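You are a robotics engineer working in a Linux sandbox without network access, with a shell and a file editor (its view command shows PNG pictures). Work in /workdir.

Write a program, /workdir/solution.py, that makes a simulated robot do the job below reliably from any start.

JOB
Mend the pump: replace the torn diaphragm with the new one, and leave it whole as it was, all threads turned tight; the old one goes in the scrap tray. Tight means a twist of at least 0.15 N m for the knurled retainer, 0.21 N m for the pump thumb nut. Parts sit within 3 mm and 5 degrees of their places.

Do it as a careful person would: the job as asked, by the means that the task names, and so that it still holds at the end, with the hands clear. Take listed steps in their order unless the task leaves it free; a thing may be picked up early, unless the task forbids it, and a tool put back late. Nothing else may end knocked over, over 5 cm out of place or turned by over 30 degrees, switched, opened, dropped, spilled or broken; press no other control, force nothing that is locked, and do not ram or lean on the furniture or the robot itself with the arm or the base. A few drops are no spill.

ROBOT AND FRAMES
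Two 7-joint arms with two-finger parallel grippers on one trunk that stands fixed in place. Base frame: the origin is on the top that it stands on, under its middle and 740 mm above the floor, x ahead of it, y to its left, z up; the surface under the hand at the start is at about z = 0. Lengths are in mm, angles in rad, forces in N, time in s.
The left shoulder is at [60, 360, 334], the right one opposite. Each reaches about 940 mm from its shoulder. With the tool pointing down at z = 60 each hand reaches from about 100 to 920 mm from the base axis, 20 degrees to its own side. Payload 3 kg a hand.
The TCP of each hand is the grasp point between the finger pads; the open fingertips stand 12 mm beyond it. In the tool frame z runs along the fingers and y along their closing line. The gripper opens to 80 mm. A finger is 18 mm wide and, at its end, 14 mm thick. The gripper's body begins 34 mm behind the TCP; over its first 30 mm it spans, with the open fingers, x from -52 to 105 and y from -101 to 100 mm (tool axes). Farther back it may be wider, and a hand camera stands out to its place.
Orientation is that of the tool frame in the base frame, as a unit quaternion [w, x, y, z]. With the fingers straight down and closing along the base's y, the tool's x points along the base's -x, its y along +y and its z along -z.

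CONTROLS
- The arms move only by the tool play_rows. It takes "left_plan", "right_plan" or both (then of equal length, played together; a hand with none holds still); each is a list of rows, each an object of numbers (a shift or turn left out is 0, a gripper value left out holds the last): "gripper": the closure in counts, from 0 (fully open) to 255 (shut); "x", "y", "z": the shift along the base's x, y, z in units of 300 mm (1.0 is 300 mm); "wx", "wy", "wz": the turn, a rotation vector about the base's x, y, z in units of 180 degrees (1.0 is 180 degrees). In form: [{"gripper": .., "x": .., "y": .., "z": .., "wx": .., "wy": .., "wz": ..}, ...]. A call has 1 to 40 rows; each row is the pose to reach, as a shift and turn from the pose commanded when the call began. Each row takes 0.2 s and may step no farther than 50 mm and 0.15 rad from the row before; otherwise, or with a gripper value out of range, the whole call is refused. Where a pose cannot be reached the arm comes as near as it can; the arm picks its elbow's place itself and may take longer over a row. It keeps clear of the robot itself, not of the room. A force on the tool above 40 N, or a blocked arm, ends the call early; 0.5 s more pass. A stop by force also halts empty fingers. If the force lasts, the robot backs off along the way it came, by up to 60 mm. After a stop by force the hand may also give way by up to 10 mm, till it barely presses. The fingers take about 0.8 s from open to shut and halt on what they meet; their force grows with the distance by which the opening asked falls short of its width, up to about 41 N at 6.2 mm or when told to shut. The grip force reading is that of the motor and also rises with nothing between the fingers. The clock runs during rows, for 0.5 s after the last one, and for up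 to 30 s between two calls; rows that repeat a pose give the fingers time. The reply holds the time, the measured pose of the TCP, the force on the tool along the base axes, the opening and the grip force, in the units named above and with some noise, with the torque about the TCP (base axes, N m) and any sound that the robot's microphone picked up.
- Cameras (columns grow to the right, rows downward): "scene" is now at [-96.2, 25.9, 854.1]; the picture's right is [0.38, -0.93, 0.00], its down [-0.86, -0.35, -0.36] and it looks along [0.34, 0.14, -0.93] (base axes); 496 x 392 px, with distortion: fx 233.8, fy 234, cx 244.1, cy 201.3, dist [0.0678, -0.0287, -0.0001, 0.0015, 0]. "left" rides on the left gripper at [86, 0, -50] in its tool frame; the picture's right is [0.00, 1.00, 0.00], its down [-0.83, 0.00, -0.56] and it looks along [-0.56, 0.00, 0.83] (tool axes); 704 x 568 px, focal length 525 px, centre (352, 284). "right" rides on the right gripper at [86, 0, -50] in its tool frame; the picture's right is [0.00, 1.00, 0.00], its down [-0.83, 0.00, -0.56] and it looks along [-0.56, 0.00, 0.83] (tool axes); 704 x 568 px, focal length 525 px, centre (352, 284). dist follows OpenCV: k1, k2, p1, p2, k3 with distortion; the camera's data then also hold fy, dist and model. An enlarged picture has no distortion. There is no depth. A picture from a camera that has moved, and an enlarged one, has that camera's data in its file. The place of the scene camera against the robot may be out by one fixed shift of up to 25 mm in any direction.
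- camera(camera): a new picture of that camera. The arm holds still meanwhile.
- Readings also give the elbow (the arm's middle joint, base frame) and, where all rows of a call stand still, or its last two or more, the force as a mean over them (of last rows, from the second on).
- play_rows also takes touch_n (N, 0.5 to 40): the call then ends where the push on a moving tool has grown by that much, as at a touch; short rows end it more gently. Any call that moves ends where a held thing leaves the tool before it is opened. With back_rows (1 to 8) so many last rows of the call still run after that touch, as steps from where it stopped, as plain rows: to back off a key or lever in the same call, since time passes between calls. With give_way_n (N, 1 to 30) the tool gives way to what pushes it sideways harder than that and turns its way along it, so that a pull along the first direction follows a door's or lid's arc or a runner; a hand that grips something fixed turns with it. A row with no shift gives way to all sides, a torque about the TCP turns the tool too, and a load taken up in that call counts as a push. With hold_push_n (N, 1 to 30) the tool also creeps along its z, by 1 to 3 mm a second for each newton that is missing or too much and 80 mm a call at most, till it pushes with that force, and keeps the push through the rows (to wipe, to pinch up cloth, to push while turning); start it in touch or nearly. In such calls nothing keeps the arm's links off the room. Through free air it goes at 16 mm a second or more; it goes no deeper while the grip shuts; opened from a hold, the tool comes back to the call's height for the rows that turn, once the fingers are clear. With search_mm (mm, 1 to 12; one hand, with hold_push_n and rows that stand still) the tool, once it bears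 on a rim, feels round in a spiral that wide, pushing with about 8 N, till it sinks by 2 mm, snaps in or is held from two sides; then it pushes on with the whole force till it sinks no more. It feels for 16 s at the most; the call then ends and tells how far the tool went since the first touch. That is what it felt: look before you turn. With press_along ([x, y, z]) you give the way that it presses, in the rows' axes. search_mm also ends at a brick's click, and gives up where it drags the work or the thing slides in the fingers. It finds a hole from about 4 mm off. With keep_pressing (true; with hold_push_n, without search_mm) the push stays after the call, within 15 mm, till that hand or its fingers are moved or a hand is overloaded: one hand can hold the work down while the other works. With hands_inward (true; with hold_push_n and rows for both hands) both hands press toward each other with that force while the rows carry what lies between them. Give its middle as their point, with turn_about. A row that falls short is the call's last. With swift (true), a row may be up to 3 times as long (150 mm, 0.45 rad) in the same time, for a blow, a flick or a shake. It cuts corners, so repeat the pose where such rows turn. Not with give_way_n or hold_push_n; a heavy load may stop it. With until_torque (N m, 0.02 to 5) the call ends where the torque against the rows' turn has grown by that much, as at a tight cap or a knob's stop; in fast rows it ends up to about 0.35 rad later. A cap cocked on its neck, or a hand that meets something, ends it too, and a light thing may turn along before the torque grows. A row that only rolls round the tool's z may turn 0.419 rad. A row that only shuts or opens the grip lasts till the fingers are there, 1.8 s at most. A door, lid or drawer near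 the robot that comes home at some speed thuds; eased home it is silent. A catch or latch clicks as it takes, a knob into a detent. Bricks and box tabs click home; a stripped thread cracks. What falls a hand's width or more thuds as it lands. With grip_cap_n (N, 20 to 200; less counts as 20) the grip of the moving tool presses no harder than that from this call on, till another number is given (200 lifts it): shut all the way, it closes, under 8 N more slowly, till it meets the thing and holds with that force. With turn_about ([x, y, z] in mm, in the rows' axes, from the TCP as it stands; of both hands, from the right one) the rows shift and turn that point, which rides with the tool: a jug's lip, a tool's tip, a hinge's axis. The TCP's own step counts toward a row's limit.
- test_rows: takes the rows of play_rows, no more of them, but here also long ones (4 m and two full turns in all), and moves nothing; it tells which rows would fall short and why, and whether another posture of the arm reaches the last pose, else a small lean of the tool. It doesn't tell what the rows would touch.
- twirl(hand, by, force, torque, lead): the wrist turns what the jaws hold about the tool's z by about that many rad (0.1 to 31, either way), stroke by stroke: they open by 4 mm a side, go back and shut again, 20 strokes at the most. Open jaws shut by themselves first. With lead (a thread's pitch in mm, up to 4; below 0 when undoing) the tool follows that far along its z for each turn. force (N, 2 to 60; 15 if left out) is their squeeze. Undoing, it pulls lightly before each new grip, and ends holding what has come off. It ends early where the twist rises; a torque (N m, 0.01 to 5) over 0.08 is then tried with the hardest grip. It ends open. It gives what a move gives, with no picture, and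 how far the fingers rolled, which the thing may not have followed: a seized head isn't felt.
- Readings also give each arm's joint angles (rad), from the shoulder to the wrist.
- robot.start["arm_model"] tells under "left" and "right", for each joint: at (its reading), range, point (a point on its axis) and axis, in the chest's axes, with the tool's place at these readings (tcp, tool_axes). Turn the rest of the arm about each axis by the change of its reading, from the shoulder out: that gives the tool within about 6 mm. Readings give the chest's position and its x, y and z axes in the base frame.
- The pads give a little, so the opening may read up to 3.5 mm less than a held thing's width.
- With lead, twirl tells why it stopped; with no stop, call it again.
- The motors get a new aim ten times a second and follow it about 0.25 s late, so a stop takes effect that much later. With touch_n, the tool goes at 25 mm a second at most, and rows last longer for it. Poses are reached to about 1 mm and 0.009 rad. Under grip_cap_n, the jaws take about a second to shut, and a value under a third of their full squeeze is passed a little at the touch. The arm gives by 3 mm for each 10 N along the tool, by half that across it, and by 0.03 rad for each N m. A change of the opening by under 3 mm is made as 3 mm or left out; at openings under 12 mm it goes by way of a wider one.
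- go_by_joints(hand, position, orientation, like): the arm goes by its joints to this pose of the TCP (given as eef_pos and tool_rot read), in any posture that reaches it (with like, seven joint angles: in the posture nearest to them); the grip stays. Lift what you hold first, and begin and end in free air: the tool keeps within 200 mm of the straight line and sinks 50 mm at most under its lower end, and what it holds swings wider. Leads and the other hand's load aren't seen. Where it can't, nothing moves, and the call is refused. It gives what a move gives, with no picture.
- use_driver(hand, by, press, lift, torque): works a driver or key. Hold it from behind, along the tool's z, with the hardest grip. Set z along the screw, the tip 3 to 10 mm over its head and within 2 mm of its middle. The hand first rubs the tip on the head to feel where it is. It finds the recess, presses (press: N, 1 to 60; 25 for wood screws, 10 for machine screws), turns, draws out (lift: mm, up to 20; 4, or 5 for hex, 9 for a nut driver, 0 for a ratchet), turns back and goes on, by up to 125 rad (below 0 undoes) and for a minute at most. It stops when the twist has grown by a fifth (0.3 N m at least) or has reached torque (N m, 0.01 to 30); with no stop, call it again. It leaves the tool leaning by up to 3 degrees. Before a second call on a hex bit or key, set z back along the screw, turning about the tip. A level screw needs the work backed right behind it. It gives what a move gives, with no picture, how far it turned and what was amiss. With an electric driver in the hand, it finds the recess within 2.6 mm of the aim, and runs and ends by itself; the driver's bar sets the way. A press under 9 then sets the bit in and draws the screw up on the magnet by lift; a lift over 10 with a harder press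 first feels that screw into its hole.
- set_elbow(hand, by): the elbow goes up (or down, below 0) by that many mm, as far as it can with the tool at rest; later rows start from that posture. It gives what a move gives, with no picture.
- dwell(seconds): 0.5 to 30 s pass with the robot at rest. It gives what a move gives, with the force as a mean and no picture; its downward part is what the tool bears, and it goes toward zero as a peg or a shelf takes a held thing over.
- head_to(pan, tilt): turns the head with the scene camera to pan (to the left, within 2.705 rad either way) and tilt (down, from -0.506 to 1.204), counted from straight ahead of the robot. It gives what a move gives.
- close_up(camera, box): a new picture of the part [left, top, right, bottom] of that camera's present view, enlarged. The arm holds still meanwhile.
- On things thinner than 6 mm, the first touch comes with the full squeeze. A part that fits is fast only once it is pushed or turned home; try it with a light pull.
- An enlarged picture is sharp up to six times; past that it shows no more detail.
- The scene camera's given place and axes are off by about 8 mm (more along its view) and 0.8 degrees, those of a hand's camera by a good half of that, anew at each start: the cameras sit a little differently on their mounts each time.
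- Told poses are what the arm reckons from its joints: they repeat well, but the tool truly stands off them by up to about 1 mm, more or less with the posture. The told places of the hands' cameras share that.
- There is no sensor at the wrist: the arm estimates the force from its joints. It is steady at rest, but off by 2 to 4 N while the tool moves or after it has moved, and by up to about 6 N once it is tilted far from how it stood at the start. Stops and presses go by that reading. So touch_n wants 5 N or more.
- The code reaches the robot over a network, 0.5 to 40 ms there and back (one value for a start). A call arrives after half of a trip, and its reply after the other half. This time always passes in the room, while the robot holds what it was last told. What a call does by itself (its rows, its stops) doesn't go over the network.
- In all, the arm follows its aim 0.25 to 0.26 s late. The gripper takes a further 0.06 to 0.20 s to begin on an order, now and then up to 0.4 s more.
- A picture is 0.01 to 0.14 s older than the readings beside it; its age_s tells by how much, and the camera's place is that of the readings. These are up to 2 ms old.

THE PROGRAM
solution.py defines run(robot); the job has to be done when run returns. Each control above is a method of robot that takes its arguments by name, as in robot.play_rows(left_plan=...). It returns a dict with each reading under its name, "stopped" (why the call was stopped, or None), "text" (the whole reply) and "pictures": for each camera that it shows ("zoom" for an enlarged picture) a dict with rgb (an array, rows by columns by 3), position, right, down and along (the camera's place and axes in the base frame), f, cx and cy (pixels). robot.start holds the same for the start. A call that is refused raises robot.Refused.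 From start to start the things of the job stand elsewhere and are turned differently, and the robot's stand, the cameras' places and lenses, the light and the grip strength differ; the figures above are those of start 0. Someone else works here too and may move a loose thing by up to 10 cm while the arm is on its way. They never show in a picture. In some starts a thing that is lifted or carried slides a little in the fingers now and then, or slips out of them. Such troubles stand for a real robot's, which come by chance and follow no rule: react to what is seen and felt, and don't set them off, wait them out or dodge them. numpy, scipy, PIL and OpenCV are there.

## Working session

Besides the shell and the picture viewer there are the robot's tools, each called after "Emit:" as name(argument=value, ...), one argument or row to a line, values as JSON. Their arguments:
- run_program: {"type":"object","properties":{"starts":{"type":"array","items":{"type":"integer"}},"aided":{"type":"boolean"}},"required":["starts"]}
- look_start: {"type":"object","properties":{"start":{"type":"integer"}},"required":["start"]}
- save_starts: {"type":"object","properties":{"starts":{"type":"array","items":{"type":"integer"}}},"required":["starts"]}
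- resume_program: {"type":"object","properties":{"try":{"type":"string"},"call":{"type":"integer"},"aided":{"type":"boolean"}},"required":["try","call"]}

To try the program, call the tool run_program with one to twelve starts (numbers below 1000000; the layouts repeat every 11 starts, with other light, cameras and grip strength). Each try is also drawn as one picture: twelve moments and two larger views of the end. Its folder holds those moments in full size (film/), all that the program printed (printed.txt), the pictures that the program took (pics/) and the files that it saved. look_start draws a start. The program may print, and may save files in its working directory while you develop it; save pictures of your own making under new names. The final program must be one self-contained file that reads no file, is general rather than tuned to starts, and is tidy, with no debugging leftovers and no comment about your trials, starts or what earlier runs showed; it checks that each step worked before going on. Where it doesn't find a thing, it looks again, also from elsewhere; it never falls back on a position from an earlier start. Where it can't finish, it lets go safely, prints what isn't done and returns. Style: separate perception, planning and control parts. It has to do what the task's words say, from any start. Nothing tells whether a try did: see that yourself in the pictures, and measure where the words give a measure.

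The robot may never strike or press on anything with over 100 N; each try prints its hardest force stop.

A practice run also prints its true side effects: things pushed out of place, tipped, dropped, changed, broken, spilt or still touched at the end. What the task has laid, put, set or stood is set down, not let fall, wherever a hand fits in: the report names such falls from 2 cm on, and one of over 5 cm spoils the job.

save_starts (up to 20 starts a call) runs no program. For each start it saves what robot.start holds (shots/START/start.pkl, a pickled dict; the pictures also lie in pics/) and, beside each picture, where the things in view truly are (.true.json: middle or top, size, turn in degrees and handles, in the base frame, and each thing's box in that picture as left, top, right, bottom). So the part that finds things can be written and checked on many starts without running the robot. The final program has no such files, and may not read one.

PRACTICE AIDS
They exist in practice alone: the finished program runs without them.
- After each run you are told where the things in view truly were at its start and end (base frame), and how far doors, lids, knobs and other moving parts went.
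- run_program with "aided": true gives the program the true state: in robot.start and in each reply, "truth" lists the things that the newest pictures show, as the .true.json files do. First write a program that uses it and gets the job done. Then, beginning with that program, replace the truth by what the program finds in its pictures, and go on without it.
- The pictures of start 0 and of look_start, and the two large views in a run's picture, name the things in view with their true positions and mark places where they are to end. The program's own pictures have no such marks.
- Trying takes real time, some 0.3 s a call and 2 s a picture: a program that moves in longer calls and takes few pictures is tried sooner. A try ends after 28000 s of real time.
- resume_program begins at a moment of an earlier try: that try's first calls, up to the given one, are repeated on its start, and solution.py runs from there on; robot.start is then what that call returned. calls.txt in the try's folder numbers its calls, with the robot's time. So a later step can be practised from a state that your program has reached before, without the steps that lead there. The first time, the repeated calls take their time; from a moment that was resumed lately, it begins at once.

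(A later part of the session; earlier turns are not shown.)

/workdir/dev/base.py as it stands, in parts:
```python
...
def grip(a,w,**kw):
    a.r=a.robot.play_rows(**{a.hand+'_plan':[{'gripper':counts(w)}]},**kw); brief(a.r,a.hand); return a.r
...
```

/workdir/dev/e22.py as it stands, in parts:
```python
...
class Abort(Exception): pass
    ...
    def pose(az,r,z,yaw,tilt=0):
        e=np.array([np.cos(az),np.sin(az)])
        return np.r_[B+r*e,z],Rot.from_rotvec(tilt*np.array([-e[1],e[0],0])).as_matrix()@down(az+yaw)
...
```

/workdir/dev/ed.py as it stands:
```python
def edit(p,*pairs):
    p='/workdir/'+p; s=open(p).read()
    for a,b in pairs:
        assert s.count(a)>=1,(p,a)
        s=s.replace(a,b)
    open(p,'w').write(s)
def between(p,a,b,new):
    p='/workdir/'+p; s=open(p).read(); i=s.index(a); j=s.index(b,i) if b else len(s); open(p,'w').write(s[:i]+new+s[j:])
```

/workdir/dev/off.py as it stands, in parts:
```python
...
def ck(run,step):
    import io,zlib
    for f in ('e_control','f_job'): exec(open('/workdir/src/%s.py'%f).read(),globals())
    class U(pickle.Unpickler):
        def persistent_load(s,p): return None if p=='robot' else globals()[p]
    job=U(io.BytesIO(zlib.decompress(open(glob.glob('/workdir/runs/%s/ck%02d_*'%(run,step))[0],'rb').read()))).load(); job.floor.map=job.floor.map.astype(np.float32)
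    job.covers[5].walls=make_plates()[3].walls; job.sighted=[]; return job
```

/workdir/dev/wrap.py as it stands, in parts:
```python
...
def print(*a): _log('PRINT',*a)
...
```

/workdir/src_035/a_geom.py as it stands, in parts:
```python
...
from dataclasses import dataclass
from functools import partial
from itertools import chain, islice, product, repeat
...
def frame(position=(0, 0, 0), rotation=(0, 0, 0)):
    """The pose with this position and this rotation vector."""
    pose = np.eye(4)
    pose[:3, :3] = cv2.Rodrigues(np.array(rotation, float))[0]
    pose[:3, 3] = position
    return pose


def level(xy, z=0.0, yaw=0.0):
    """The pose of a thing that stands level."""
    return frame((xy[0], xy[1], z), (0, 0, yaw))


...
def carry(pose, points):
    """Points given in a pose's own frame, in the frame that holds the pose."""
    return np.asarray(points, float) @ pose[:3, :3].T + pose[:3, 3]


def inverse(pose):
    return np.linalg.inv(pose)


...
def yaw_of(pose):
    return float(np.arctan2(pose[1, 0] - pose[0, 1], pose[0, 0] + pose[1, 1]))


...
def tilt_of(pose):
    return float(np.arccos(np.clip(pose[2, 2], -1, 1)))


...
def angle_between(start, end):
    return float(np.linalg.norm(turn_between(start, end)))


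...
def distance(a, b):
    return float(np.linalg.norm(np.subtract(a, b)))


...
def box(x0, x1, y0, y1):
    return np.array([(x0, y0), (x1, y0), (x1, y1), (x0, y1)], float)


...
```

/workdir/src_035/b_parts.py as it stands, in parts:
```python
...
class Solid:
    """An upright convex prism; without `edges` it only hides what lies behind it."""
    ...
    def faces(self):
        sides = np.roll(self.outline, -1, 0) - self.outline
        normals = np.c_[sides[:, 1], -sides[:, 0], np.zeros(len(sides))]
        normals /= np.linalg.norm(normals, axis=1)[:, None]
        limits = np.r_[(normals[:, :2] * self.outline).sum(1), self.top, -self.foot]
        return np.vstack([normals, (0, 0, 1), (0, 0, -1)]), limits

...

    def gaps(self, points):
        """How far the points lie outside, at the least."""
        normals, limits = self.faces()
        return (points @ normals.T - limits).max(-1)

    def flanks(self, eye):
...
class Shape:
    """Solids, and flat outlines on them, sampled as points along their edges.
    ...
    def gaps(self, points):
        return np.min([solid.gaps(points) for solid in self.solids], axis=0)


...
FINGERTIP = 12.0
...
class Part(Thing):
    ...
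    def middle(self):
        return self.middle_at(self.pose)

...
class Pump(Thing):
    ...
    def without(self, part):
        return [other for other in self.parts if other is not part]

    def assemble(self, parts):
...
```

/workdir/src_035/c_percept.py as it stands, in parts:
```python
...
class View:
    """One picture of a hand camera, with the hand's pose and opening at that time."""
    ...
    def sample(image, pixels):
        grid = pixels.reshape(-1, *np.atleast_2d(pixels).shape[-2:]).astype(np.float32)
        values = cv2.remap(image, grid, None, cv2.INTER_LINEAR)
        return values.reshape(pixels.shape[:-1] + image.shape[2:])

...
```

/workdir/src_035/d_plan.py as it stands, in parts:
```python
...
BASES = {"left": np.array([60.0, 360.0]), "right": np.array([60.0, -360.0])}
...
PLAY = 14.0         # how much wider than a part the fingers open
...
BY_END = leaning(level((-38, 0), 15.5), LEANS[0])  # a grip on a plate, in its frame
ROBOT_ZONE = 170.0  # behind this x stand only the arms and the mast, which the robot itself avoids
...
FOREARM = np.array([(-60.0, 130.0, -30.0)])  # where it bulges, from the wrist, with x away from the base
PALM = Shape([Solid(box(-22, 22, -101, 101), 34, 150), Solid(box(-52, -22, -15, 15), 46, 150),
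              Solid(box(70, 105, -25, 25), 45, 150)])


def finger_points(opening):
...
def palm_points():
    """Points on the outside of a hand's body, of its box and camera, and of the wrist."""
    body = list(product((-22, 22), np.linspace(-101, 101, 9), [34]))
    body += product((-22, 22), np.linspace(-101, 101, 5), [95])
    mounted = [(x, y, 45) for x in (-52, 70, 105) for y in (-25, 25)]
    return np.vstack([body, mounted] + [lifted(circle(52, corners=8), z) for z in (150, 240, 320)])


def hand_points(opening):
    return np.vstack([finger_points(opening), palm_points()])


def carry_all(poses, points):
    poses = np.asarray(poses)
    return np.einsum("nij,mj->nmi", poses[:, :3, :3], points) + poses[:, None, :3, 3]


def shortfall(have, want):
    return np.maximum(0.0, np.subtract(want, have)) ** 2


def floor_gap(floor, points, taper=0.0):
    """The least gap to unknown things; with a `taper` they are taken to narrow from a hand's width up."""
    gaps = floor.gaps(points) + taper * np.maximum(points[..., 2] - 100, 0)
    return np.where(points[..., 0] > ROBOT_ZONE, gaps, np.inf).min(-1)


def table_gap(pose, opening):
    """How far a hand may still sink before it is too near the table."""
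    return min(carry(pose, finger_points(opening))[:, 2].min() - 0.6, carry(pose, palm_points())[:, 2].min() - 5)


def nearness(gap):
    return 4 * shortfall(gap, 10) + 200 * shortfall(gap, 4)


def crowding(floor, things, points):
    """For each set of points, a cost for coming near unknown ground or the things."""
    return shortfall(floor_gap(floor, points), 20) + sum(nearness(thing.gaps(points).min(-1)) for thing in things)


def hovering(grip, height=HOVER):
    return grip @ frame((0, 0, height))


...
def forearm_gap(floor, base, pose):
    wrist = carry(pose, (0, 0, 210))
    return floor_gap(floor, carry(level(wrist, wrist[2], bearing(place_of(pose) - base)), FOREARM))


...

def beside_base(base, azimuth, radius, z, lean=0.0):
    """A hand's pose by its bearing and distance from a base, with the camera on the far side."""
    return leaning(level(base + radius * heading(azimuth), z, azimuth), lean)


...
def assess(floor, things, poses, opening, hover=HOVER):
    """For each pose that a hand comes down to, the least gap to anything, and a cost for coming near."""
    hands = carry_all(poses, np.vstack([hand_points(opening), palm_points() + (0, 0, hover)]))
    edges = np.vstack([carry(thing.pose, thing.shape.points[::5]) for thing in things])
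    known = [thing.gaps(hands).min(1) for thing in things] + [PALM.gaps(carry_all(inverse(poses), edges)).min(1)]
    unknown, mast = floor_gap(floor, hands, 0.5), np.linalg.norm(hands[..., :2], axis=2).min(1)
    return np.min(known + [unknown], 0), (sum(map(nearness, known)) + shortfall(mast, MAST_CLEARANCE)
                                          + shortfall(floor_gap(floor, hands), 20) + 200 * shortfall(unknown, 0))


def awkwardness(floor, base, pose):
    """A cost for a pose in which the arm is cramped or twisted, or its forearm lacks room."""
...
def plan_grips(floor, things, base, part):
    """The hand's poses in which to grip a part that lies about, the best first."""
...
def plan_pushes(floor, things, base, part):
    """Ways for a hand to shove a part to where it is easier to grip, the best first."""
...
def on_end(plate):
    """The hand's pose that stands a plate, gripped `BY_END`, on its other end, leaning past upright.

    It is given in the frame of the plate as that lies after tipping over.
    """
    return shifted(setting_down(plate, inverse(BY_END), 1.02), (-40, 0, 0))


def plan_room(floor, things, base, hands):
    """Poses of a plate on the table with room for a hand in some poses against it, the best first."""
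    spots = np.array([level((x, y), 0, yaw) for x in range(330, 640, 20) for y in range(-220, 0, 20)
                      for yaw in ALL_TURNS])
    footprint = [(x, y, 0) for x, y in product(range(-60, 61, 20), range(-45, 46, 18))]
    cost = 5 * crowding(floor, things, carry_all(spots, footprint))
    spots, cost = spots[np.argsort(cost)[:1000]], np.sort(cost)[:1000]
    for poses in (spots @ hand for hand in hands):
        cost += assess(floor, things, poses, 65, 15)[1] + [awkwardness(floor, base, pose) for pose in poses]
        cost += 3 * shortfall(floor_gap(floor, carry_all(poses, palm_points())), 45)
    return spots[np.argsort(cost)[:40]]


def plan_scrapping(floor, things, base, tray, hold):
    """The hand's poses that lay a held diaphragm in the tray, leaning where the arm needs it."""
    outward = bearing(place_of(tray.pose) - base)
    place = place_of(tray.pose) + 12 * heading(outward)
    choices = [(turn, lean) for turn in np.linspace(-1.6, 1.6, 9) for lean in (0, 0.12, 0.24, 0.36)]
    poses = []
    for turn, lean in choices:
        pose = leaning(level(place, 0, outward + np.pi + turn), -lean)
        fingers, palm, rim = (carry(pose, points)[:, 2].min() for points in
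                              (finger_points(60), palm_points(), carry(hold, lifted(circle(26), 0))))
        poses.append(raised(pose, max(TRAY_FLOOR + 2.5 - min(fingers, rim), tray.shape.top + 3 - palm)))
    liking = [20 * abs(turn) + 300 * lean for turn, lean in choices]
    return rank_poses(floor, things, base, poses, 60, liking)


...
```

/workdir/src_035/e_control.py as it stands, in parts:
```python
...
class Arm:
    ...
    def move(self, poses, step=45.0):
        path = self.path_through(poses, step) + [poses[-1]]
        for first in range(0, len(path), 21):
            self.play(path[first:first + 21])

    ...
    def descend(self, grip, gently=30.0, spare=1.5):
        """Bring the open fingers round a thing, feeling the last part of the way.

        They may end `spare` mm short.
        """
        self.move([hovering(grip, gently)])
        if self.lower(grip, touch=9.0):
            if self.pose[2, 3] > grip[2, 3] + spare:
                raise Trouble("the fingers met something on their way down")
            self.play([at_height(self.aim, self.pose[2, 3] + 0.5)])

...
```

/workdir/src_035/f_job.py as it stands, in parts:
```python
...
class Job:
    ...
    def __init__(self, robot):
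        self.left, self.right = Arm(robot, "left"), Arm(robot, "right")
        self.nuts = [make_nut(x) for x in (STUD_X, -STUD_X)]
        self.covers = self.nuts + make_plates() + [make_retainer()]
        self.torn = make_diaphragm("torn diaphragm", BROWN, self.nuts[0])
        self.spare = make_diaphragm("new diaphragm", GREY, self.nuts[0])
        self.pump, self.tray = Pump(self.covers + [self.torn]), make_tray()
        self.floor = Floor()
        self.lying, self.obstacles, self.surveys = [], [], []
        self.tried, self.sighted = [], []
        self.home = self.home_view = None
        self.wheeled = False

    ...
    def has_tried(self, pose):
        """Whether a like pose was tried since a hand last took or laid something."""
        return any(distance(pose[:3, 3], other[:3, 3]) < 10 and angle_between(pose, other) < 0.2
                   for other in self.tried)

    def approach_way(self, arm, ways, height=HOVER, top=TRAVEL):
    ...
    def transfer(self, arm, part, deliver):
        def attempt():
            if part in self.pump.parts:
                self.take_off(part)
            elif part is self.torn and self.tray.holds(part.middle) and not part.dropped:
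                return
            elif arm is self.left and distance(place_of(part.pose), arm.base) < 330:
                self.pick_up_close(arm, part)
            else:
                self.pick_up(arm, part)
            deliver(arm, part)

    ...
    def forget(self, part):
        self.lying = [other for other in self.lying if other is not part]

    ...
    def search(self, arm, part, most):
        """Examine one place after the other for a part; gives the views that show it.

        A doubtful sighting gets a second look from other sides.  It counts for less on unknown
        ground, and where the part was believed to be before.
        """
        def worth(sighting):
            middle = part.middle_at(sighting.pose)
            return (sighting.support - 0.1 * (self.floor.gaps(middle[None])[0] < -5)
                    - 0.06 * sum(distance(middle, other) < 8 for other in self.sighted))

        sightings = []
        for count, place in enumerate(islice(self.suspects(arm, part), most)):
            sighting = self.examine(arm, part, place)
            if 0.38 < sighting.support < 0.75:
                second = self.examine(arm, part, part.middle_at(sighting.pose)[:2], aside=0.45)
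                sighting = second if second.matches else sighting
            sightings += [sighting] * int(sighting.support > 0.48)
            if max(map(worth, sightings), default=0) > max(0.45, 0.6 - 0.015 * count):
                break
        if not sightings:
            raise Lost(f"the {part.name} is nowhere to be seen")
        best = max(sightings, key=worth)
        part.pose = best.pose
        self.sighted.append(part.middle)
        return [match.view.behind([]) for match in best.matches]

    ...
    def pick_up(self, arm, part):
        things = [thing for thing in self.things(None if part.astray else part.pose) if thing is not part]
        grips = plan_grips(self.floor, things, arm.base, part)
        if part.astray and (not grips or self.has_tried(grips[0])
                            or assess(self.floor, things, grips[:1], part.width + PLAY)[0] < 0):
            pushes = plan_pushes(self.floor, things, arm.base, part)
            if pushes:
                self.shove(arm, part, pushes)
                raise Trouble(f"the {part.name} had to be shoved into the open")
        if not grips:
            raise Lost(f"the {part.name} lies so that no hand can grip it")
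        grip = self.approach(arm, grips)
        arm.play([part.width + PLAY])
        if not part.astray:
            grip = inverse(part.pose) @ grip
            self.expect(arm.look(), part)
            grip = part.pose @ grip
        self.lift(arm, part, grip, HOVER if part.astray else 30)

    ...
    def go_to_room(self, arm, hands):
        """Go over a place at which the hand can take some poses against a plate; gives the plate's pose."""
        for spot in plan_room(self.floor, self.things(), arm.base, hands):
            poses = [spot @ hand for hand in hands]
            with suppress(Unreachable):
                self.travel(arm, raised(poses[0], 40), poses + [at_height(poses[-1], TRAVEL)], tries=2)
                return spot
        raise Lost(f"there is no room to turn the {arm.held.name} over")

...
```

View /tmp/a.png

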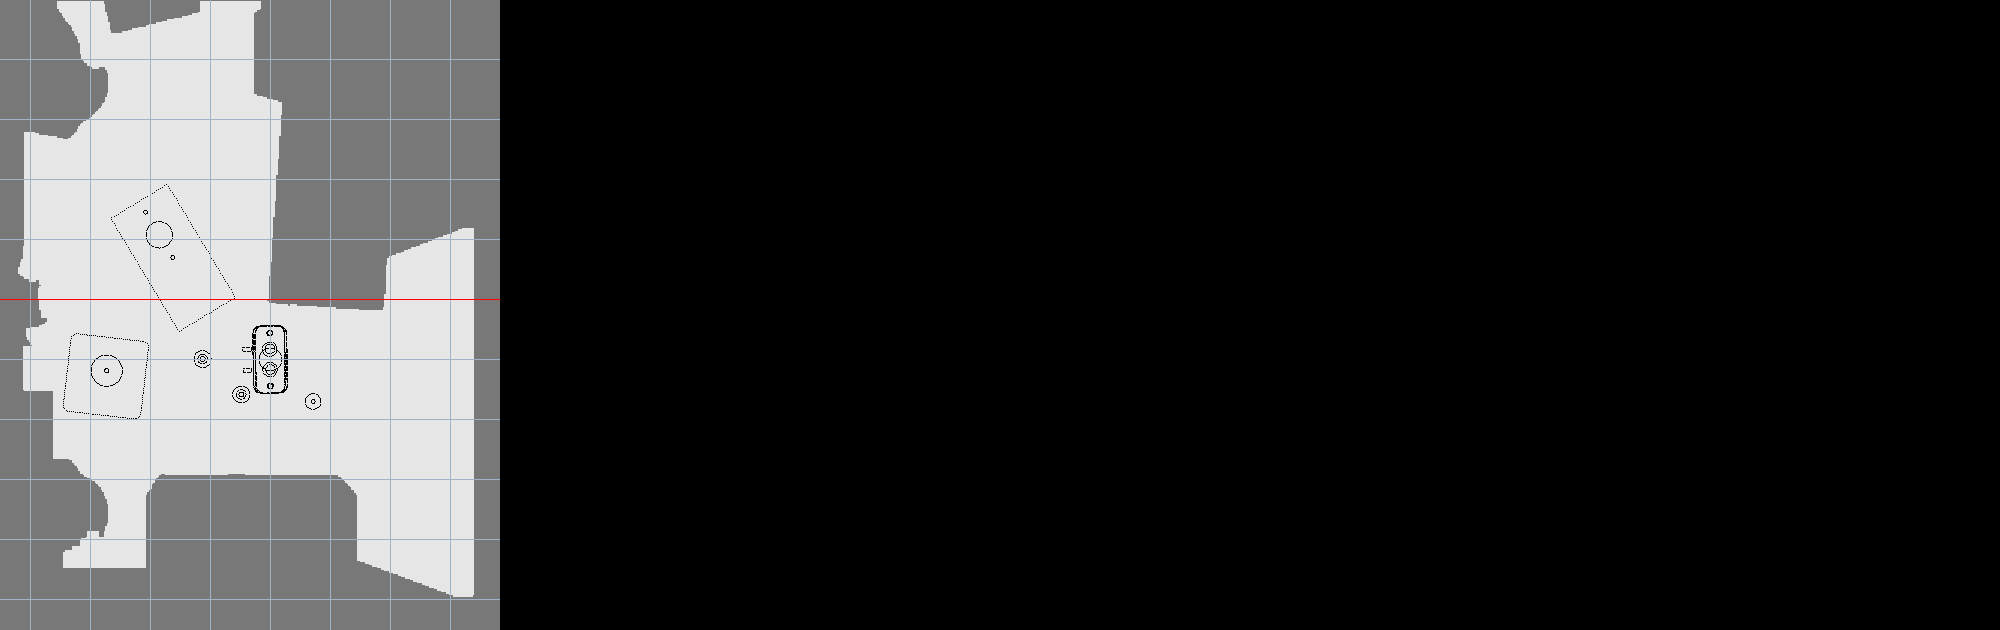

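```bash
cd /workdir; cat > /tmp/e1.py <<'E'
exec(open('dev/ed.py').read())
edit('src/a_geom.py',("from functools import partial","from functools import lru_cache, partial"))
edit('src/b_parts.py',
('''    def gaps(self, points):
        """How far the points lie outside, at the least."""
        normals, limits = self.faces()
        return (points @ normals.T - limits).max(-1)
''','''    def gaps(self, points, up):
        """How far the points lie outside, at the least; faces that look away from `up` do not count."""
        normals, limits = self.faces()
        kept = normals @ up > -0.7
        return (points @ normals[kept].T - limits[kept]).max(-1)
'''),
('''    def gaps(self, points):
        return np.min([solid.gaps(points) for solid in self.solids], axis=0)
''','''    def gaps(self, points, up=(0, 0, 0)):
        return np.min([solid.gaps(points, up) for solid in self.solids], axis=0)
'''),
('''    def gaps(self, points):
        return (self.walls or self.shape).gaps(carry(inverse(self.pose), points))
''','''    def gaps(self, points, from_above=False):
        """How far the points lie outside; for what comes from above, all under the thing is inside."""
        up = from_above * self.pose[2, :3]
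        return (self.walls or self.shape).gaps(carry(inverse(self.pose), points), up)
'''))
edit('src/d_plan.py',
('''PALM = Shape([Solid(box(-22, 22, -101, 101), 34, 150), Solid(box(-52, -22, -15, 15), 46, 150),
              Solid(box(70, 105, -25, 25), 45, 150)])

''','''

@lru_cache
def hand_shape(opening):
    """A hand's body, box, camera and fingers."""
    outer = opening / 2 + 14
    fingers = [(-outer, 14 - outer), (outer - 14, outer)] if opening else [(-outer, outer)]
    return Shape([Solid(box(-22, 22, -101, 101), 34, 150), Solid(box(-52, -22, -15, 15), 46, 150),
                  Solid(box(70, 105, -25, 25), 45, 150)]
                 + [Solid(box(-9, 9, *span), -FINGERTIP, 34) for span in fingers])

'''),
('''    edges = np.vstack([carry(thing.pose, thing.shape.points[::5]) for thing in things])
    known = [thing.gaps(hands).min(1) for thing in things] + [PALM.gaps(carry_all(inverse(poses), edges)).min(1)]
''','''    edges = np.vstack([carry(thing.pose, thing.shape.points[::3]) for thing in things])
    known = [thing.gaps(hands, from_above=True).min(1) for thing in things]
    known.append(hand_shape(opening).gaps(carry_all(inverse(poses), edges)).min(1))
'''),
('''        cost += 3 * shortfall(floor_gap(floor, carry_all(poses, palm_points())), 45)
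''','''        cost += 20 * shortfall(floor_gap(floor, carry_all(hovering(poses, 15), palm_points())), 40)
'''),
('''def beside_base(''','''def is_for_right_hand(place):
    """Whether the right hand gets to a place on the table, past the left arm's base."""
    return distance(place, BASES["right"]) < 780 and distance(place, BASES["left"]) > 240


def beside_base('''))
edit('src/e_control.py',
('''            if self.pose[2, 3] > grip[2, 3] + spare:
''','''            if self.pose[2, 3] > grip[2, 3] + spare:
                self.move([hovering(self.aim, 15)])
'''))
edit('src/f_job.py',
('''            elif arm is self.left and distance''','''            elif arm is self.left and part.astray and is_for_right_hand(part.middle[:2]):
                return
            elif arm is self.left and distance'''),
('''            pushes = plan_pushes(self.floor, things, arm.base, part)
''','''            pushes = [way for way in plan_pushes(self.floor, things, arm.base, part)
                      if not self.has_tried(way[0])]
'''),
('''            return (sighting.support - 0.1 * (self.floor.gaps(middle[None])[0] < -5)
                    - 0.06 * sum(distance(middle, other) < 8 for other in self.sighted))
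''','''            before = sum(distance(middle, other) < 8 for other in self.sighted)
            return (sighting.support - 0.1 * (self.floor.gaps(middle[None])[0] < -5)
                    - 0.06 * before * (sighting.support < 0.72))
'''),
('''        A doubtful sighting gets a second look from other sides.  It counts for less on unknown
        ground, and where the part was believed to be before.
''','''        A doubtful sighting gets a second look from other sides, and counts for less where the
        part was believed to be before.  Any sighting counts for less on unknown ground.
'''))
E
python3 /tmp/e1.py; grep -n "solid.gaps\|PALM" src/*.py
cat > /tmp/t1.py <<'E'
exec(open('/workdir/dev/off.py').read())
def pp(p): return '[%.0f %.0f %.1f] y%.0f t%.0f'%(*p[:3,3],np.degrees(yaw_of(p)),np.degrees(tilt_of(p)))
def case(R,step,get,pose,side='right'):
    job=ck(R,step); part=get(job); part.pose=pose; part.astray=True; job.forget(part)
    if part in job.pump.parts: job.pump.assemble(job.pump.without(part))
    things=job.things(); base=BASES[side]; t=time.time()
    g=plan_grips(job.floor,things,base,part); t1=time.time()
    print(R,'grips',len(g),[pp(x) for x in g[:3]],assess(job.floor,things,g[:3],part.width+PLAY)[0] if g else '')
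    p=plan_pushes(job.floor,things,base,part); print('  pushes',len(p),[(pp(a),np.round(b[:2,3]-a[:2,3])) for a,b in p[:3]],'%.1f %.1f s'%(t1-t,time.time()-t1))
case('035_start96',10,lambda j:j.spare,level((267,-58),0,-1))
case('035_start93',14,lambda j:j.covers[3],level((172.3,64.7),3.1,np.radians(-74.4))@frame(rotation=(0.15,0,0)))
case('035_start93',14,lambda j:j.covers[3],level((172.3,64.7),3.1,np.radians(-74.4))@frame(rotation=(-0.15,0,0)))
case('035_start91',9,lambda j:j.spare,level((386,303),0,0))
for R in ('94','97','98','88','93','90'):
    job=ck('035_start'+R,15); head=job.covers[2]; job.forget(head)
    for hands in ([level((0,0),14),BY_END],[on_end(head)]):
        t=time.time(); s=plan_room(job.floor,job.things(),BASES['right'],hands)
        print(R,[pp(x) for x in s[:3]],[round(float(floor_gap(job.floor,carry(hovering(x@hands[-1],15),palm_points())))) for x in s[:3]],assess(job.floor,job.things(),s[:3]@hands[-1],65,15)[0],'%.1f s'%(time.time()-t))
E
python3 /tmp/t1.py
```

```text
src/b_parts.py:98:        return np.min([solid.gaps(points, up) for solid in self.solids], axis=0)
035_start96 grips 33 ['[267 -58 13.5] y78 t6', '[267 -58 13.5] y-102 t6', '[267 -58 13.5] y100 t6'] [-2.86 -2.86 -3.55]
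  pushes 0 [] 0.2 1.0 s
035_start93 grips 0 [] 
  pushes 17 [('[139 133 12.7] y-164 t0', array([ 27., -96.])), ('[139 133 19.0] y-164 t0', array([ 27., -96.])), ('[152 137 20.5] y-164 t11', array([ 27., -96.]))] 0.0 2.3 s
035_start93 grips 0 [] 
  pushes 15 [('[140 134 12.7] y-164 t0', array([ 27., -96.])), ('[140 134 19.0] y-164 t0', array([ 27., -96.])), ('[152 137 20.5] y-164 t11', array([ 27., -96.]))] 0.0 2.3 s
035_start91 grips 2 ['[386 303 14.8] y-158 t18', '[386 303 14.8] y180 t18'] [-24.16 -26.69]
  pushes 0 [] 0.2 1.8 s
94 ['[450 -120 0.0] y135 t0', '[430 -120 0.0] y135 t0', '[510 -200 0.0] y-45 t0'] [10, 10, 13] [10.44 10.44 12.51] 1.9 s
94 ['[550 -120 0.0] y-68 t0', '[470 -120 0.0] y-45 t0', '[550 -140 0.0] y-68 t0'] [36, 35, 33] [49.31 37.91 58.02] 1.1 s
97 ['[450 -120 0.0] y135 t0', '[430 -120 0.0] y135 t0', '[510 -200 0.0] y-45 t0'] [13, 12, 16] [12.58 12.44 15.66] 1.9 s
97 ['[470 -120 0.0] y-45 t0', '[550 -120 0.0] y-68 t0', '[550 -140 0.0] y-68 t0'] [39, 36, 33] [41.94 51.31 60.95] 1.1 s
98 ['[450 -180 0.0] y-45 t0', '[430 -100 0.0] y135 t0', '[450 -100 0.0] y135 t0'] [26, 31, 33] [ 3.4  32.66 32.66] 1.8 s
98 ['[470 -120 0.0] y-45 t0', '[470 -100 0.0] y-45 t0', '[450 -100 0.0] y-45 t0'] [42, 40, 41] [57.96 45.28 45.28] 1.0 s
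88 ['[570 -120 0.0] y112 t0', '[610 -100 0.0] y90 t0', '[610 -120 0.0] y90 t0'] [9, 16, 9] [14.93 25.12 19.19] 1.8 s
88 ['[550 -80 0.0] y-68 t0', '[550 -100 0.0] y-68 t0', '[470 -80 0.0] y-45 t0'] [39, 34, 31] [52.07 52.74 29.63] 1.1 s
93 ['[590 -120 0.0] y-23 t0', '[590 -100 0.0] y-23 t0', '[550 -60 0.0] y112 t0'] [32, 18, 25] [26.15 20.   25.04] 1.8 s
93 ['[550 -20 0.0] y-68 t0', '[550 -40 0.0] y-68 t0', '[550 -60 0.0] y-68 t0'] [41, 41, 36] [41.59 44.41 53.36] 1.1 s
90 ['[550 -120 0.0] y112 t0', '[510 -180 0.0] y-45 t0', '[550 -140 0.0] y112 t0'] [25, 24, 14] [24.56  3.37 14.5 ] 1.8 s
90 ['[550 -100 0.0] y-68 t0', '[550 -80 0.0] y-68 t0', '[550 -120 0.0] y-68 t0'] [39, 39, 39] [44.07 53.2  44.27] 1.2 s
```

```bash
cd /workdir; cat > /tmp/t2.py <<'E'
exec(open('/workdir/dev/off.py').read())
def pp(p): return '[%.0f %.0f] y%.0f'%(*p[:2,3],np.degrees(yaw_of(p)))
for R,step,k in (('94',15,2),('97',15,2),('94',13,4)):
    job=ck('035_start'+R,step); head=job.covers[k]; job.forget(head); fl=job.floor; things=job.things(); base=BASES['right']
    print(R,[(t.name,pp(t.pose)) for t in things])
    for yaw in (0,-22.5,-45,-67,90,112,135,157,180,-157):
        spots=np.array([level((x,y),0,np.radians(yaw)) for x in range(330,640,20) for y in range(-220,0,10)])
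        footprint=[(x,y,0) for x,y in product(range(-60,61,20),range(-45,46,18))]
        c=[5*crowding(fl,things,carry_all(spots,footprint))]
        for h in (level((0,0),14),BY_END):
            poses=spots@h
            c+=[assess(fl,things,poses,65,15)[1],np.array([awkwardness(fl,base,p) for p in poses]),20*shortfall(floor_gap(fl,carry_all(hovering(poses,15),palm_points())),40)]
        c=np.array(c); i=np.argmin(c.sum(0)); p=spots[i]@BY_END
        print('  ',pp(spots[i]),c[:,i].round(),'fore %.0f'%forearm_gap(fl,base,p),'wrist',carry(p,(0,0,210)).round())
E
python3 /tmp/t2.py
```

```text
94 [('pump', '[213 104] y-60'), ('scrap tray', '[139 -117] y-3'), ('thumb nut', '[288 -100] y-90'), ('thumb nut', '[351 -170] y-90'), ('torn diaphragm', '[140 -108] y0')]
   [610 -140] y0 [     0.      0.   1406.   6480.     10. 111408.  10782.] fore 102 wrist [ 414. -140.  154.]
   [610 -190] y-23 [    0.     0.     0.  6432.     0. 37536.  4500.] fore 75 wrist [ 429. -115.  154.]
   [350 -150] y-45 [18320.   178.     0.    49.   543.     0.  1734.] fore inf wrist [212. -12. 154.]
   [350 -160] y-67 [ 1127.     0.     0.  2475.   595.     0. 22823.] fore inf wrist [274.  20. 154.]
   [630 -130] y90 [    0.   175.  3527. 22070.   175.   236. 22070.] fore 80 wrist [ 630. -326.  154.]
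   [570 -140] y112 [    0.    17.  1443. 11580.   193.    50. 22961.] fore 86 wrist [ 643. -322.  154.]
   [450 -120] y135 [    0.    54.     8. 14954.    91.     1. 17479.] fore 120 wrist [ 588. -258.  154.]
   [410 -130] y157 [  320.   285.     0. 27195.     0.     0.  6938.] fore 100 wrist [ 590. -206.  154.]
   [350 -160] y180 [18320.    19.     0.   773.     0.     0.   816.] fore 55 wrist [ 546. -160.  154.]
   [410 -180] y-157 [ 2550.    81.     0. 16811.    35.  9336. 13455.] fore -8 wrist [ 590. -104.  154.]
97 [('pump', '[232 135] y-95'), ('scrap tray', '[140 -107] y-15'), ('thumb nut', '[288 -101] y-90'), ('thumb nut', '[352 -170] y-90'), ('torn diaphragm', '[137 -99] y0')]
   [630 -140] y0 [    0.   225.   857. 24500.     0. 91036.  7078.] fore 90 wrist [ 434. -140.  154.]
   [610 -180] y-23 [    0.     0.     0.  5494.     0. 31108.  8000.] fore 87 wrist [ 429. -105.  154.]
   [350 -160] y-45 [11768.     0.     0.     0.  6317.     0.     0.] fore inf wrist [212. -22. 154.]
   [350 -160] y-67 [ 1099.     0.     0.   155.   443.     0. 13663.] fore inf wrist [274.  20. 154.]
   [630 -130] y90 [    0.   121.  2348. 19220.   190.   236. 22823.] fore 81 wrist [ 630. -326.  154.]
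   [570 -140] y112 [    0.     2.  1055.  9138.   193.    50. 22961.] fore 87 wrist [ 643. -322.  154.]
   [450 -120] y135 [    0.    19.     8. 11852.    55.     1. 15036.] fore 120 wrist [ 588. -258.  154.]
   [330 -140] y157 [6590.    0.    0.    0. 7909.    0. 7678.] fore 120 wrist [ 510. -216.  154.]
   [390 -170] y180 [11058.     0.     0.  1075.     0.     0.  3919.] fore 64 wrist [ 586. -170.  154.]
   [390 -190] y-157 [ 6127.   308.     0. 12949.     0.  5032.  3718.] fore 5 wrist [ 570. -114.  154.]
94 [('pump', '[212 104] y-60'), ('scrap tray', '[139 -117] y-3'), ('thumb nut', '[288 -100] y-90'), ('thumb nut', '[351 -170] y-90'), ('pump head', '[399 -129] y-90'), ('head gasket', '[399 -129] y-89'), ('torn diaphragm', '[140 -108] y0')]
   [610 -140] y0 [     0.      0.   1406.   6480.     10. 111408.  10782.] fore 102 wrist [ 414. -140.  154.]
   [610 -190] y-23 [    0.     0.     0.  6432.     0. 37536.  4500.] fore 75 wrist [ 429. -115.  154.]
   [530 -190] y-45 [    0.     0.     0.  7654.  4689.     0. 42378.] fore 113 wrist [392. -52. 154.]
   [330 -170] y-67 [19191. 55079.     0.  8925. 32712.     0.  3229.] fore inf wrist [254.  10. 154.]
   [630 -130] y90 [    0.   175.  3527. 22070.   175.   236. 22070.] fore 80 wrist [ 630. -326.  154.]
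   [570 -140] y112 [    0.    17.  1443. 11580.   193.    50. 22961.] fore 86 wrist [ 643. -322.  154.]
   [490 -130] y135 [18000.    54.    57. 14954.   352.     0. 30031.] fore 120 wrist [ 628. -268.  154.]
   [430 -160] y157 [24765.  4630.     0.   945.  8407.     0. 39345.] fore 120 wrist [ 610. -236.  154.]
   [330 -160] y180 [36320.     3.     0.   773. 91782.     0.  1009.] fore 59 wrist [ 526. -160.  154.]
   [450 -170] y-157 [18000. 25680.     0.  3850.  1497. 14430. 68884.] fore -20 wrist [630. -94. 154.]
```

```bash
cd /workdir; cat > /tmp/e2.py <<'E'
exec(open('dev/ed.py').read())
edit('src/d_plan.py',
('''        cost += 20 * shortfall(floor_gap(floor, carry_all(hovering(poses, 15), palm_points())), 40)
''','''        palms = carry_all(hovering(poses, 15), palm_points())
        cost += 60 * shortfall(floor_gap(floor, palms, 0.2), 30)
'''))
E
python3 /tmp/e2.py; cat > /tmp/t3.py <<'E'
exec(open('/workdir/dev/off.py').read())
def pp(p): return '[%.0f %.0f] y%.0f'%(*p[:2,3],np.degrees(yaw_of(p)))
for R in ('88','89','90','92','93','94','95','97','98','99'):
  for step,k in ((15,2),(13,4)):
    job=ck('035_start'+R,step); head=job.covers[k]; job.forget(head); out=''
    for hands in ([level((0,0),14),BY_END],[on_end(head)]):
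        s=plan_room(job.floor,job.things(),BASES['right'],hands)
        for x in s[:2 if len(hands)>1 else 1]:
            P=carry(hovering(x@hands[-1],15),palm_points()); g=job.floor.gaps(P)
            known=min(t.gaps(carry(x@hands[-1],hand_points(65)),True).min() for t in job.things())
            out+=' | %s low %.0f high %.0f known %.0f'%(pp(x),g[P[:,2]<110].min(),g[P[:,2]>=110].min(),known)
    print(R,step,out)
E
python3 /tmp/t3.py
```

```text
88 15  | [610 -100] y90 low 25 high 16 known 110 | [610 -120] y90 low 19 high 9 known 117 | [530 -80] y-68 low 98 high 25 known 73
88 13  | [610 -100] y90 low 25 high 16 known 30 | [610 -120] y90 low 19 high 9 known 42 | [570 -100] y-68 low 61 high 20 known 50
89 15  | [610 -120] y90 low 27 high 18 known 118 | [450 -100] y135 low 28 high 40 known 37 | [550 -120] y-68 low 85 high 38 known 73
89 13  | [610 -120] y90 low 27 high 18 known 75 | [570 -120] y112 low 22 high 9 known 90 | [550 -120] y-68 low 83 high 38 known 53
90 15  | [610 -120] y90 low 27 high 15 known 64 | [550 -120] y112 low 25 high 29 known 60 | [550 -80] y-68 low 82 high 39 known 60
90 13  | [610 -120] y90 low 27 high 15 known -3 | [610 -100] y90 low 27 high 20 known -3 | [570 -60] y-68 low 61 high 18 known 31
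92 15  | [590 -180] y112 low 2 high -14 known 187 | [450 -160] y158 low 4 high -19 known 107 | [470 -140] y-45 low 50 high 29 known 60
92 13  | [590 -180] y112 low 2 high -14 known 117 | [610 -120] y90 low 27 high 13 known 74 | [550 -140] y-68 low 81 high 38 known 63
93 15  | [610 -80] y90 low 29 high 16 known 105 | [610 -60] y90 low 29 high 16 known 90 | [550 -20] y-68 low 85 high 41 known 60
93 13  | [610 -80] y90 low 29 high 16 known 22 | [610 -60] y90 low 29 high 16 known 3 | [570 -20] y-68 low 63 high 20 known 50
94 15  | [610 -140] y90 low 22 high -9 known 145 | [590 -180] y112 low 5 high -11 known 175 | [490 -120] y-45 low 53 high 25 known 73
94 13  | [610 -140] y90 low 22 high -9 known 83 | [590 -180] y112 low 5 high -11 known 124 | [550 -120] y-68 low 81 high 37 known 63
95 15  | [430 -180] y-45 low 9 high 78 known 4 | [590 -180] y112 low 3 high -11 known 187 | [550 -140] y-68 low 83 high 33 known 110
95 13  | [590 -180] y112 low 3 high -11 known 135 | [590 -160] y112 low 5 high -11 known 121 | [550 -140] y-68 low 81 high 36 known 63
97 15  | [450 -120] y135 low 13 high 31 known 67 | [530 -200] y-45 low 16 high 9 known 45 | [490 -120] y-45 low 55 high 25 known 73
97 13  | [610 -140] y90 low 23 high -12 known 88 | [530 -200] y-45 low 16 high 9 known 10 | [550 -140] y-68 low 83 high 36 known 63
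98 15  | [470 -180] y-45 low 26 high 8 known 12 | [430 -120] y158 low 42 high 3 known 77 | [450 -120] y-45 low 78 high 31 known 60
98 13  | [610 -120] y90 low 26 high 14 known 41 | [610 -100] y90 low 27 high 18 known 42 | [550 -120] y-68 low 81 high 38 known 54
99 15  | [610 -100] y90 low 10 high 16 known 110 | [610 -160] y-23 low 18 high 9 known 58 | [570 -80] y-68 low 65 high 21 known 81
99 13  | [610 -100] y90 low 10 high 16 known 30 | [610 -160] y-23 low 18 high 9 known 18 | [570 -80] y-68 low 63 high 20 known 50
```

```bash
cd /workdir; cat > /tmp/e3.py <<'E'
exec(open('dev/ed.py').read())
edit('src/c_percept.py',
('''    def gaps(self, points):
        """How far each point is from the walls and from everything unknown."""
        beside = View.sample(self.map, (points[..., :2] - self.CORNER) / self.CELL)
''','''    def gaps(self, points, taper=0.0):
        """How far each point is from the walls and from everything unknown.

        With a `taper`, unknown things are taken to narrow from a hand's width up.
        """
        beside = View.sample(self.map, (points[..., :2] - self.CORNER) / self.CELL)
        beside = beside + taper * np.maximum(points[..., 2] - 100, 0)
'''))
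between('src/d_plan.py','def floor_gap(','def table_gap(','''def floor_gap(floor, points, taper=0.0):
    """The least gap of some points to the walls and to unknown things."""
    return np.where(points[..., 0] > ROBOT_ZONE, floor.gaps(points, taper), np.inf).min(-1)


''')
between('src/d_plan.py','def plan_room(','def plan_scrapping(','''def plan_room(floor, things, base, hands):
    """Poses of a plate on the table with room for a hand in some poses against it, the best first."""
    spots = np.array([level((x, y), 0, yaw) for x in range(330, 660, 10) for y in range(-220, 0, 10)
                      for yaw in np.pi / 12 * np.arange(-11, 13)])
    footprint = [(x, y, 0) for x, y in product(range(-60, 61, 20), range(-45, 46, 18))]
    cost = 5 * crowding(floor, things, carry_all(spots, footprint))
    for hand in hands:
        palms = carry_all(hovering(spots @ hand, 15), palm_points())
        margins = np.where(carry(hand, palm_points())[:, 2] < 110, 30, 14)
        cost += 60 * shortfall(floor.gaps(palms), margins).max(1)
    spots, cost = spots[np.argsort(cost)[:1500]], np.sort(cost)[:1500]
    for poses in (spots @ hand for hand in hands):
        cost += assess(floor, things, poses, 65, 15)[1] + [awkwardness(floor, base, pose) for pose in poses]
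    return spots[np.argsort(cost)[:60]]


''')
E
python3 /tmp/e3.py; time python3 /tmp/t3.py
```

```text
88 15  | [580 -110] y105 low 24 high 30 known 113 | [580 -120] y105 low 20 high 20 known 118 | [570 -60] y-75 low 62 high 45 known 73
88 13  | [580 -110] y105 low 24 high 30 known 51 | [580 -120] y105 low 20 high 20 known 57 | [590 -80] y-75 low 41 high 30 known 50
89 15  | [610 -120] y90 low 27 high 18 known 118 | [610 -110] y90 low 27 high 18 known 118 | [570 -130] y-75 low 63 high 30 known 86
89 13  | [610 -120] y90 low 27 high 18 known 75 | [610 -110] y90 low 27 high 18 known 71 | [530 -120] y-60 low 94 high 29 known 50
90 15  | [570 -120] y105 low 30 high 32 known 67 | [560 -120] y105 low 27 high 29 known 60 | [550 -100] y-75 low 82 high 30 known 60
90 13  | [600 -110] y90 low 37 high 10 known -3 | [610 -110] y90 low 27 high 20 known -3 | [590 -120] y-75 low 41 high 28 known 43
92 15  | [330 -160] y180 low 19 high 68 known 20 | [350 -160] y180 low 19 high 63 known 30 | [590 -160] y-75 low 42 high 26 known 135
92 13  | [610 -210] y-30 low 18 high 8 known 46 | [610 -220] y-30 low 20 high 10 known 48 | [590 -130] y-75 low 41 high 28 known 63
93 15  | [570 -120] y-30 low 29 high 14 known 38 | [580 -130] y-30 low 40 high 15 known 45 | [590 -10] y-75 low 45 high 31 known 73
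93 13  | [610 -80] y90 low 29 high 16 known 22 | [580 -60] y105 low 27 high 35 known 23 | [580 -40] y-75 low 53 high 40 known 50
94 15  | [380 -170] y180 low 24 high 33 known 47 | [400 -170] y180 low 27 high 13 known 64 | [530 -130] y-60 low 91 high 34 known 89
94 13  | [610 -200] y-30 low 26 high 14 known 51 | [600 -200] y-30 low 25 high 15 known 41 | [540 -120] y-60 low 92 high 21 known 61
95 15  | [390 -180] y-45 low 38 high 102 known 5 | [340 -150] y-75 low 20 high 77 known 0 | [580 -130] y-75 low 55 high 38 known 123
95 13  | [620 -220] y-30 low 20 high 14 known 51 | [610 -220] y-30 low 18 high 24 known 51 | [590 -130] y-75 low 43 high 30 known 79
97 15  | [360 -170] y180 low 27 high 56 known 31 | [340 -170] y180 low 27 high 76 known 20 | [460 -120] y-45 low 55 high 37 known 60
97 13  | [610 -200] y-30 low 30 high 18 known 51 | [610 -190] y-30 low 20 high 8 known 51 | [560 -110] y-75 low 73 high 24 known 63
98 15  | [430 -120] y150 low 28 high 18 known 71 | [570 -120] y105 low 29 high 30 known 132 | [570 -90] y-75 low 62 high 46 known 123
98 13  | [570 -120] y105 low 29 high 30 known 26 | [560 -120] y105 low 27 high 27 known 16 | [530 -90] y-60 low 102 high 29 known 54
99 15  | [620 -90] y90 low 19 high 26 known 116 | [610 -90] y90 low 20 high 16 known 107 | [520 -90] y-60 low 77 high 30 known 62
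99 13  | [620 -90] y90 low 19 high 26 known 31 | [610 -90] y90 low 20 high 16 known 30 | [580 -80] y-75 low 53 high 39 known 50
real	3m18.921s
user	2m46.046s
sys	0m33.217s
```

```bash
cd /workdir; cat > /tmp/e4.py <<'E'
exec(open('dev/ed.py').read())
between('src/d_plan.py','def plan_room(','def plan_scrapping(','''def plan_room(floor, things, base, hands):
    """Poses of a plate on the table with room for a hand in some poses against it, the best first."""
    spots = np.array([level((x, y), 0, yaw) for x in range(330, 660, 10) for y in range(-220, 0, 10)
                      for yaw in np.pi / 12 * np.arange(-11, 13)])
    cost = np.zeros(len(spots))
    for hand in hands:
        palms = carry_all(hovering(spots @ hand, 15), palm_points())
        margins = np.where(carry(hand, palm_points())[:, 2] < 110, 30, 14)
        cost += 60 * shortfall(floor.gaps(palms), margins).max(1)
    spots, cost = spots[np.argsort(cost)[:1500]], np.sort(cost)[:1500]
    footprint = [(x, y, 0) for x, y in product(range(-60, 61, 20), range(-45, 46, 18))]
    cost += 5 * crowding(floor, things, carry_all(spots, footprint))
    for poses in (spots @ hand for hand in hands):
        cost += assess(floor, things, poses, 65, 15)[1] + [awkwardness(floor, base, pose) for pose in poses]
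    distinct = []
    for spot in spots[np.argsort(cost)[:300]]:
        if not is_among(spot, distinct, 45):
            distinct.append(spot)
    return distinct[:12]


''')
edit('src/d_plan.py',('''def nearness(gap):''','''def is_among(pose, poses, within=10.0):
    return any(distance(pose[:3, 3], other[:3, 3]) < within and angle_between(pose, other) < 0.2
               for other in poses)


def nearness(gap):'''))
edit('src/f_job.py',
('''        return any(distance(pose[:3, 3], other[:3, 3]) < 10 and angle_between(pose, other) < 0.2
                   for other in self.tried)
''','''        return is_among(pose, self.tried)
'''),
('self.tried, self.sighted = [], []\n        self.home','self.tried, self.sighted, self.rooms = [], [], []\n        self.home'),
('''        """Go over a place at which the hand can take some poses against a plate; gives the plate's pose."""
        for spot in plan_room(self.floor, self.things(), arm.base, hands):
''','''        """Go over a place with room for some poses of the hand against a plate; gives the plate's pose.

        Places that have served before come last.
        """
        spots = plan_room(self.floor, self.things(), arm.base, hands)
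        for spot in sorted(spots, key=lambda spot: is_among(spot, self.rooms, 45)):
'''),
('''tries=2)
                return spot''','''tries=2)
                self.rooms.append(spot)
                return spot'''))
edit('dev/off.py',('job.sighted=[];','job.sighted=[]; job.rooms=[];'))
E
python3 /tmp/e4.py; sed -i "s/for R in ('88','89','90','92','93','94','95','97','98','99')/for R in ('90','92','94','95','97')/; s/s\[:2 if len(hands)>1 else 1\]/s[:3 if len(hands)>1 else 1]/; s/ | %s low %.0f high %.0f known %.0f/ | %s %.0f %.0f %.0f/" /tmp/t3.py; time python3 /tmp/t3.py
```

```text
90 15  | [570 -120] y105 30 32 67 | [600 -120] y90 35 10 60 | [500 -190] y-45 33 45 4 | [580 -100] y-75 52 39 60
90 13  | [600 -110] y90 37 10 -3 | [590 -140] y105 15 20 11 | [430 -190] y-45 37 88 -3 | [590 -60] y-75 41 28 43
92 15  | [350 -160] y180 19 63 30 | [410 -160] y180 19 3 81 | [610 -210] y-30 18 8 83 | [530 -150] y-60 71 26 107
92 13  | [610 -210] y-30 18 8 46 | [620 -130] y90 17 8 84 | [600 -160] y105 5 2 95 | [520 -140] y-60 76 31 50
94 15  | [380 -170] y180 24 33 47 | [340 -160] y-45 43 73 4 | [390 -140] y165 25 35 38 | [470 -130] y-45 62 38 60
94 13  | [610 -200] y-30 26 14 51 | [600 -150] y105 7 10 98 | [620 -140] y90 17 -4 93 | [540 -140] y-60 77 21 61
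95 15  | [390 -180] y-45 38 102 5 | [340 -150] y-75 20 77 0 | [340 -140] y165 14 58 7 | [600 -130] y-75 35 21 143
95 13  | [620 -220] y-30 20 14 51 | [430 -160] y165 10 -6 37 | [600 -160] y105 3 2 113 | [590 -140] y-75 43 30 81
97 15  | [340 -170] y180 27 76 20 | [400 -170] y180 27 16 64 | [390 -140] y165 26 37 38 | [450 -120] y-45 55 29 60
97 13  | [610 -200] y-30 30 18 51 | [620 -130] y90 19 3 95 | [600 -150] y105 7 7 108 | [540 -150] y-60 67 21 60
real	0m49.100s
user	0m44.769s
sys	0m4.580s
```

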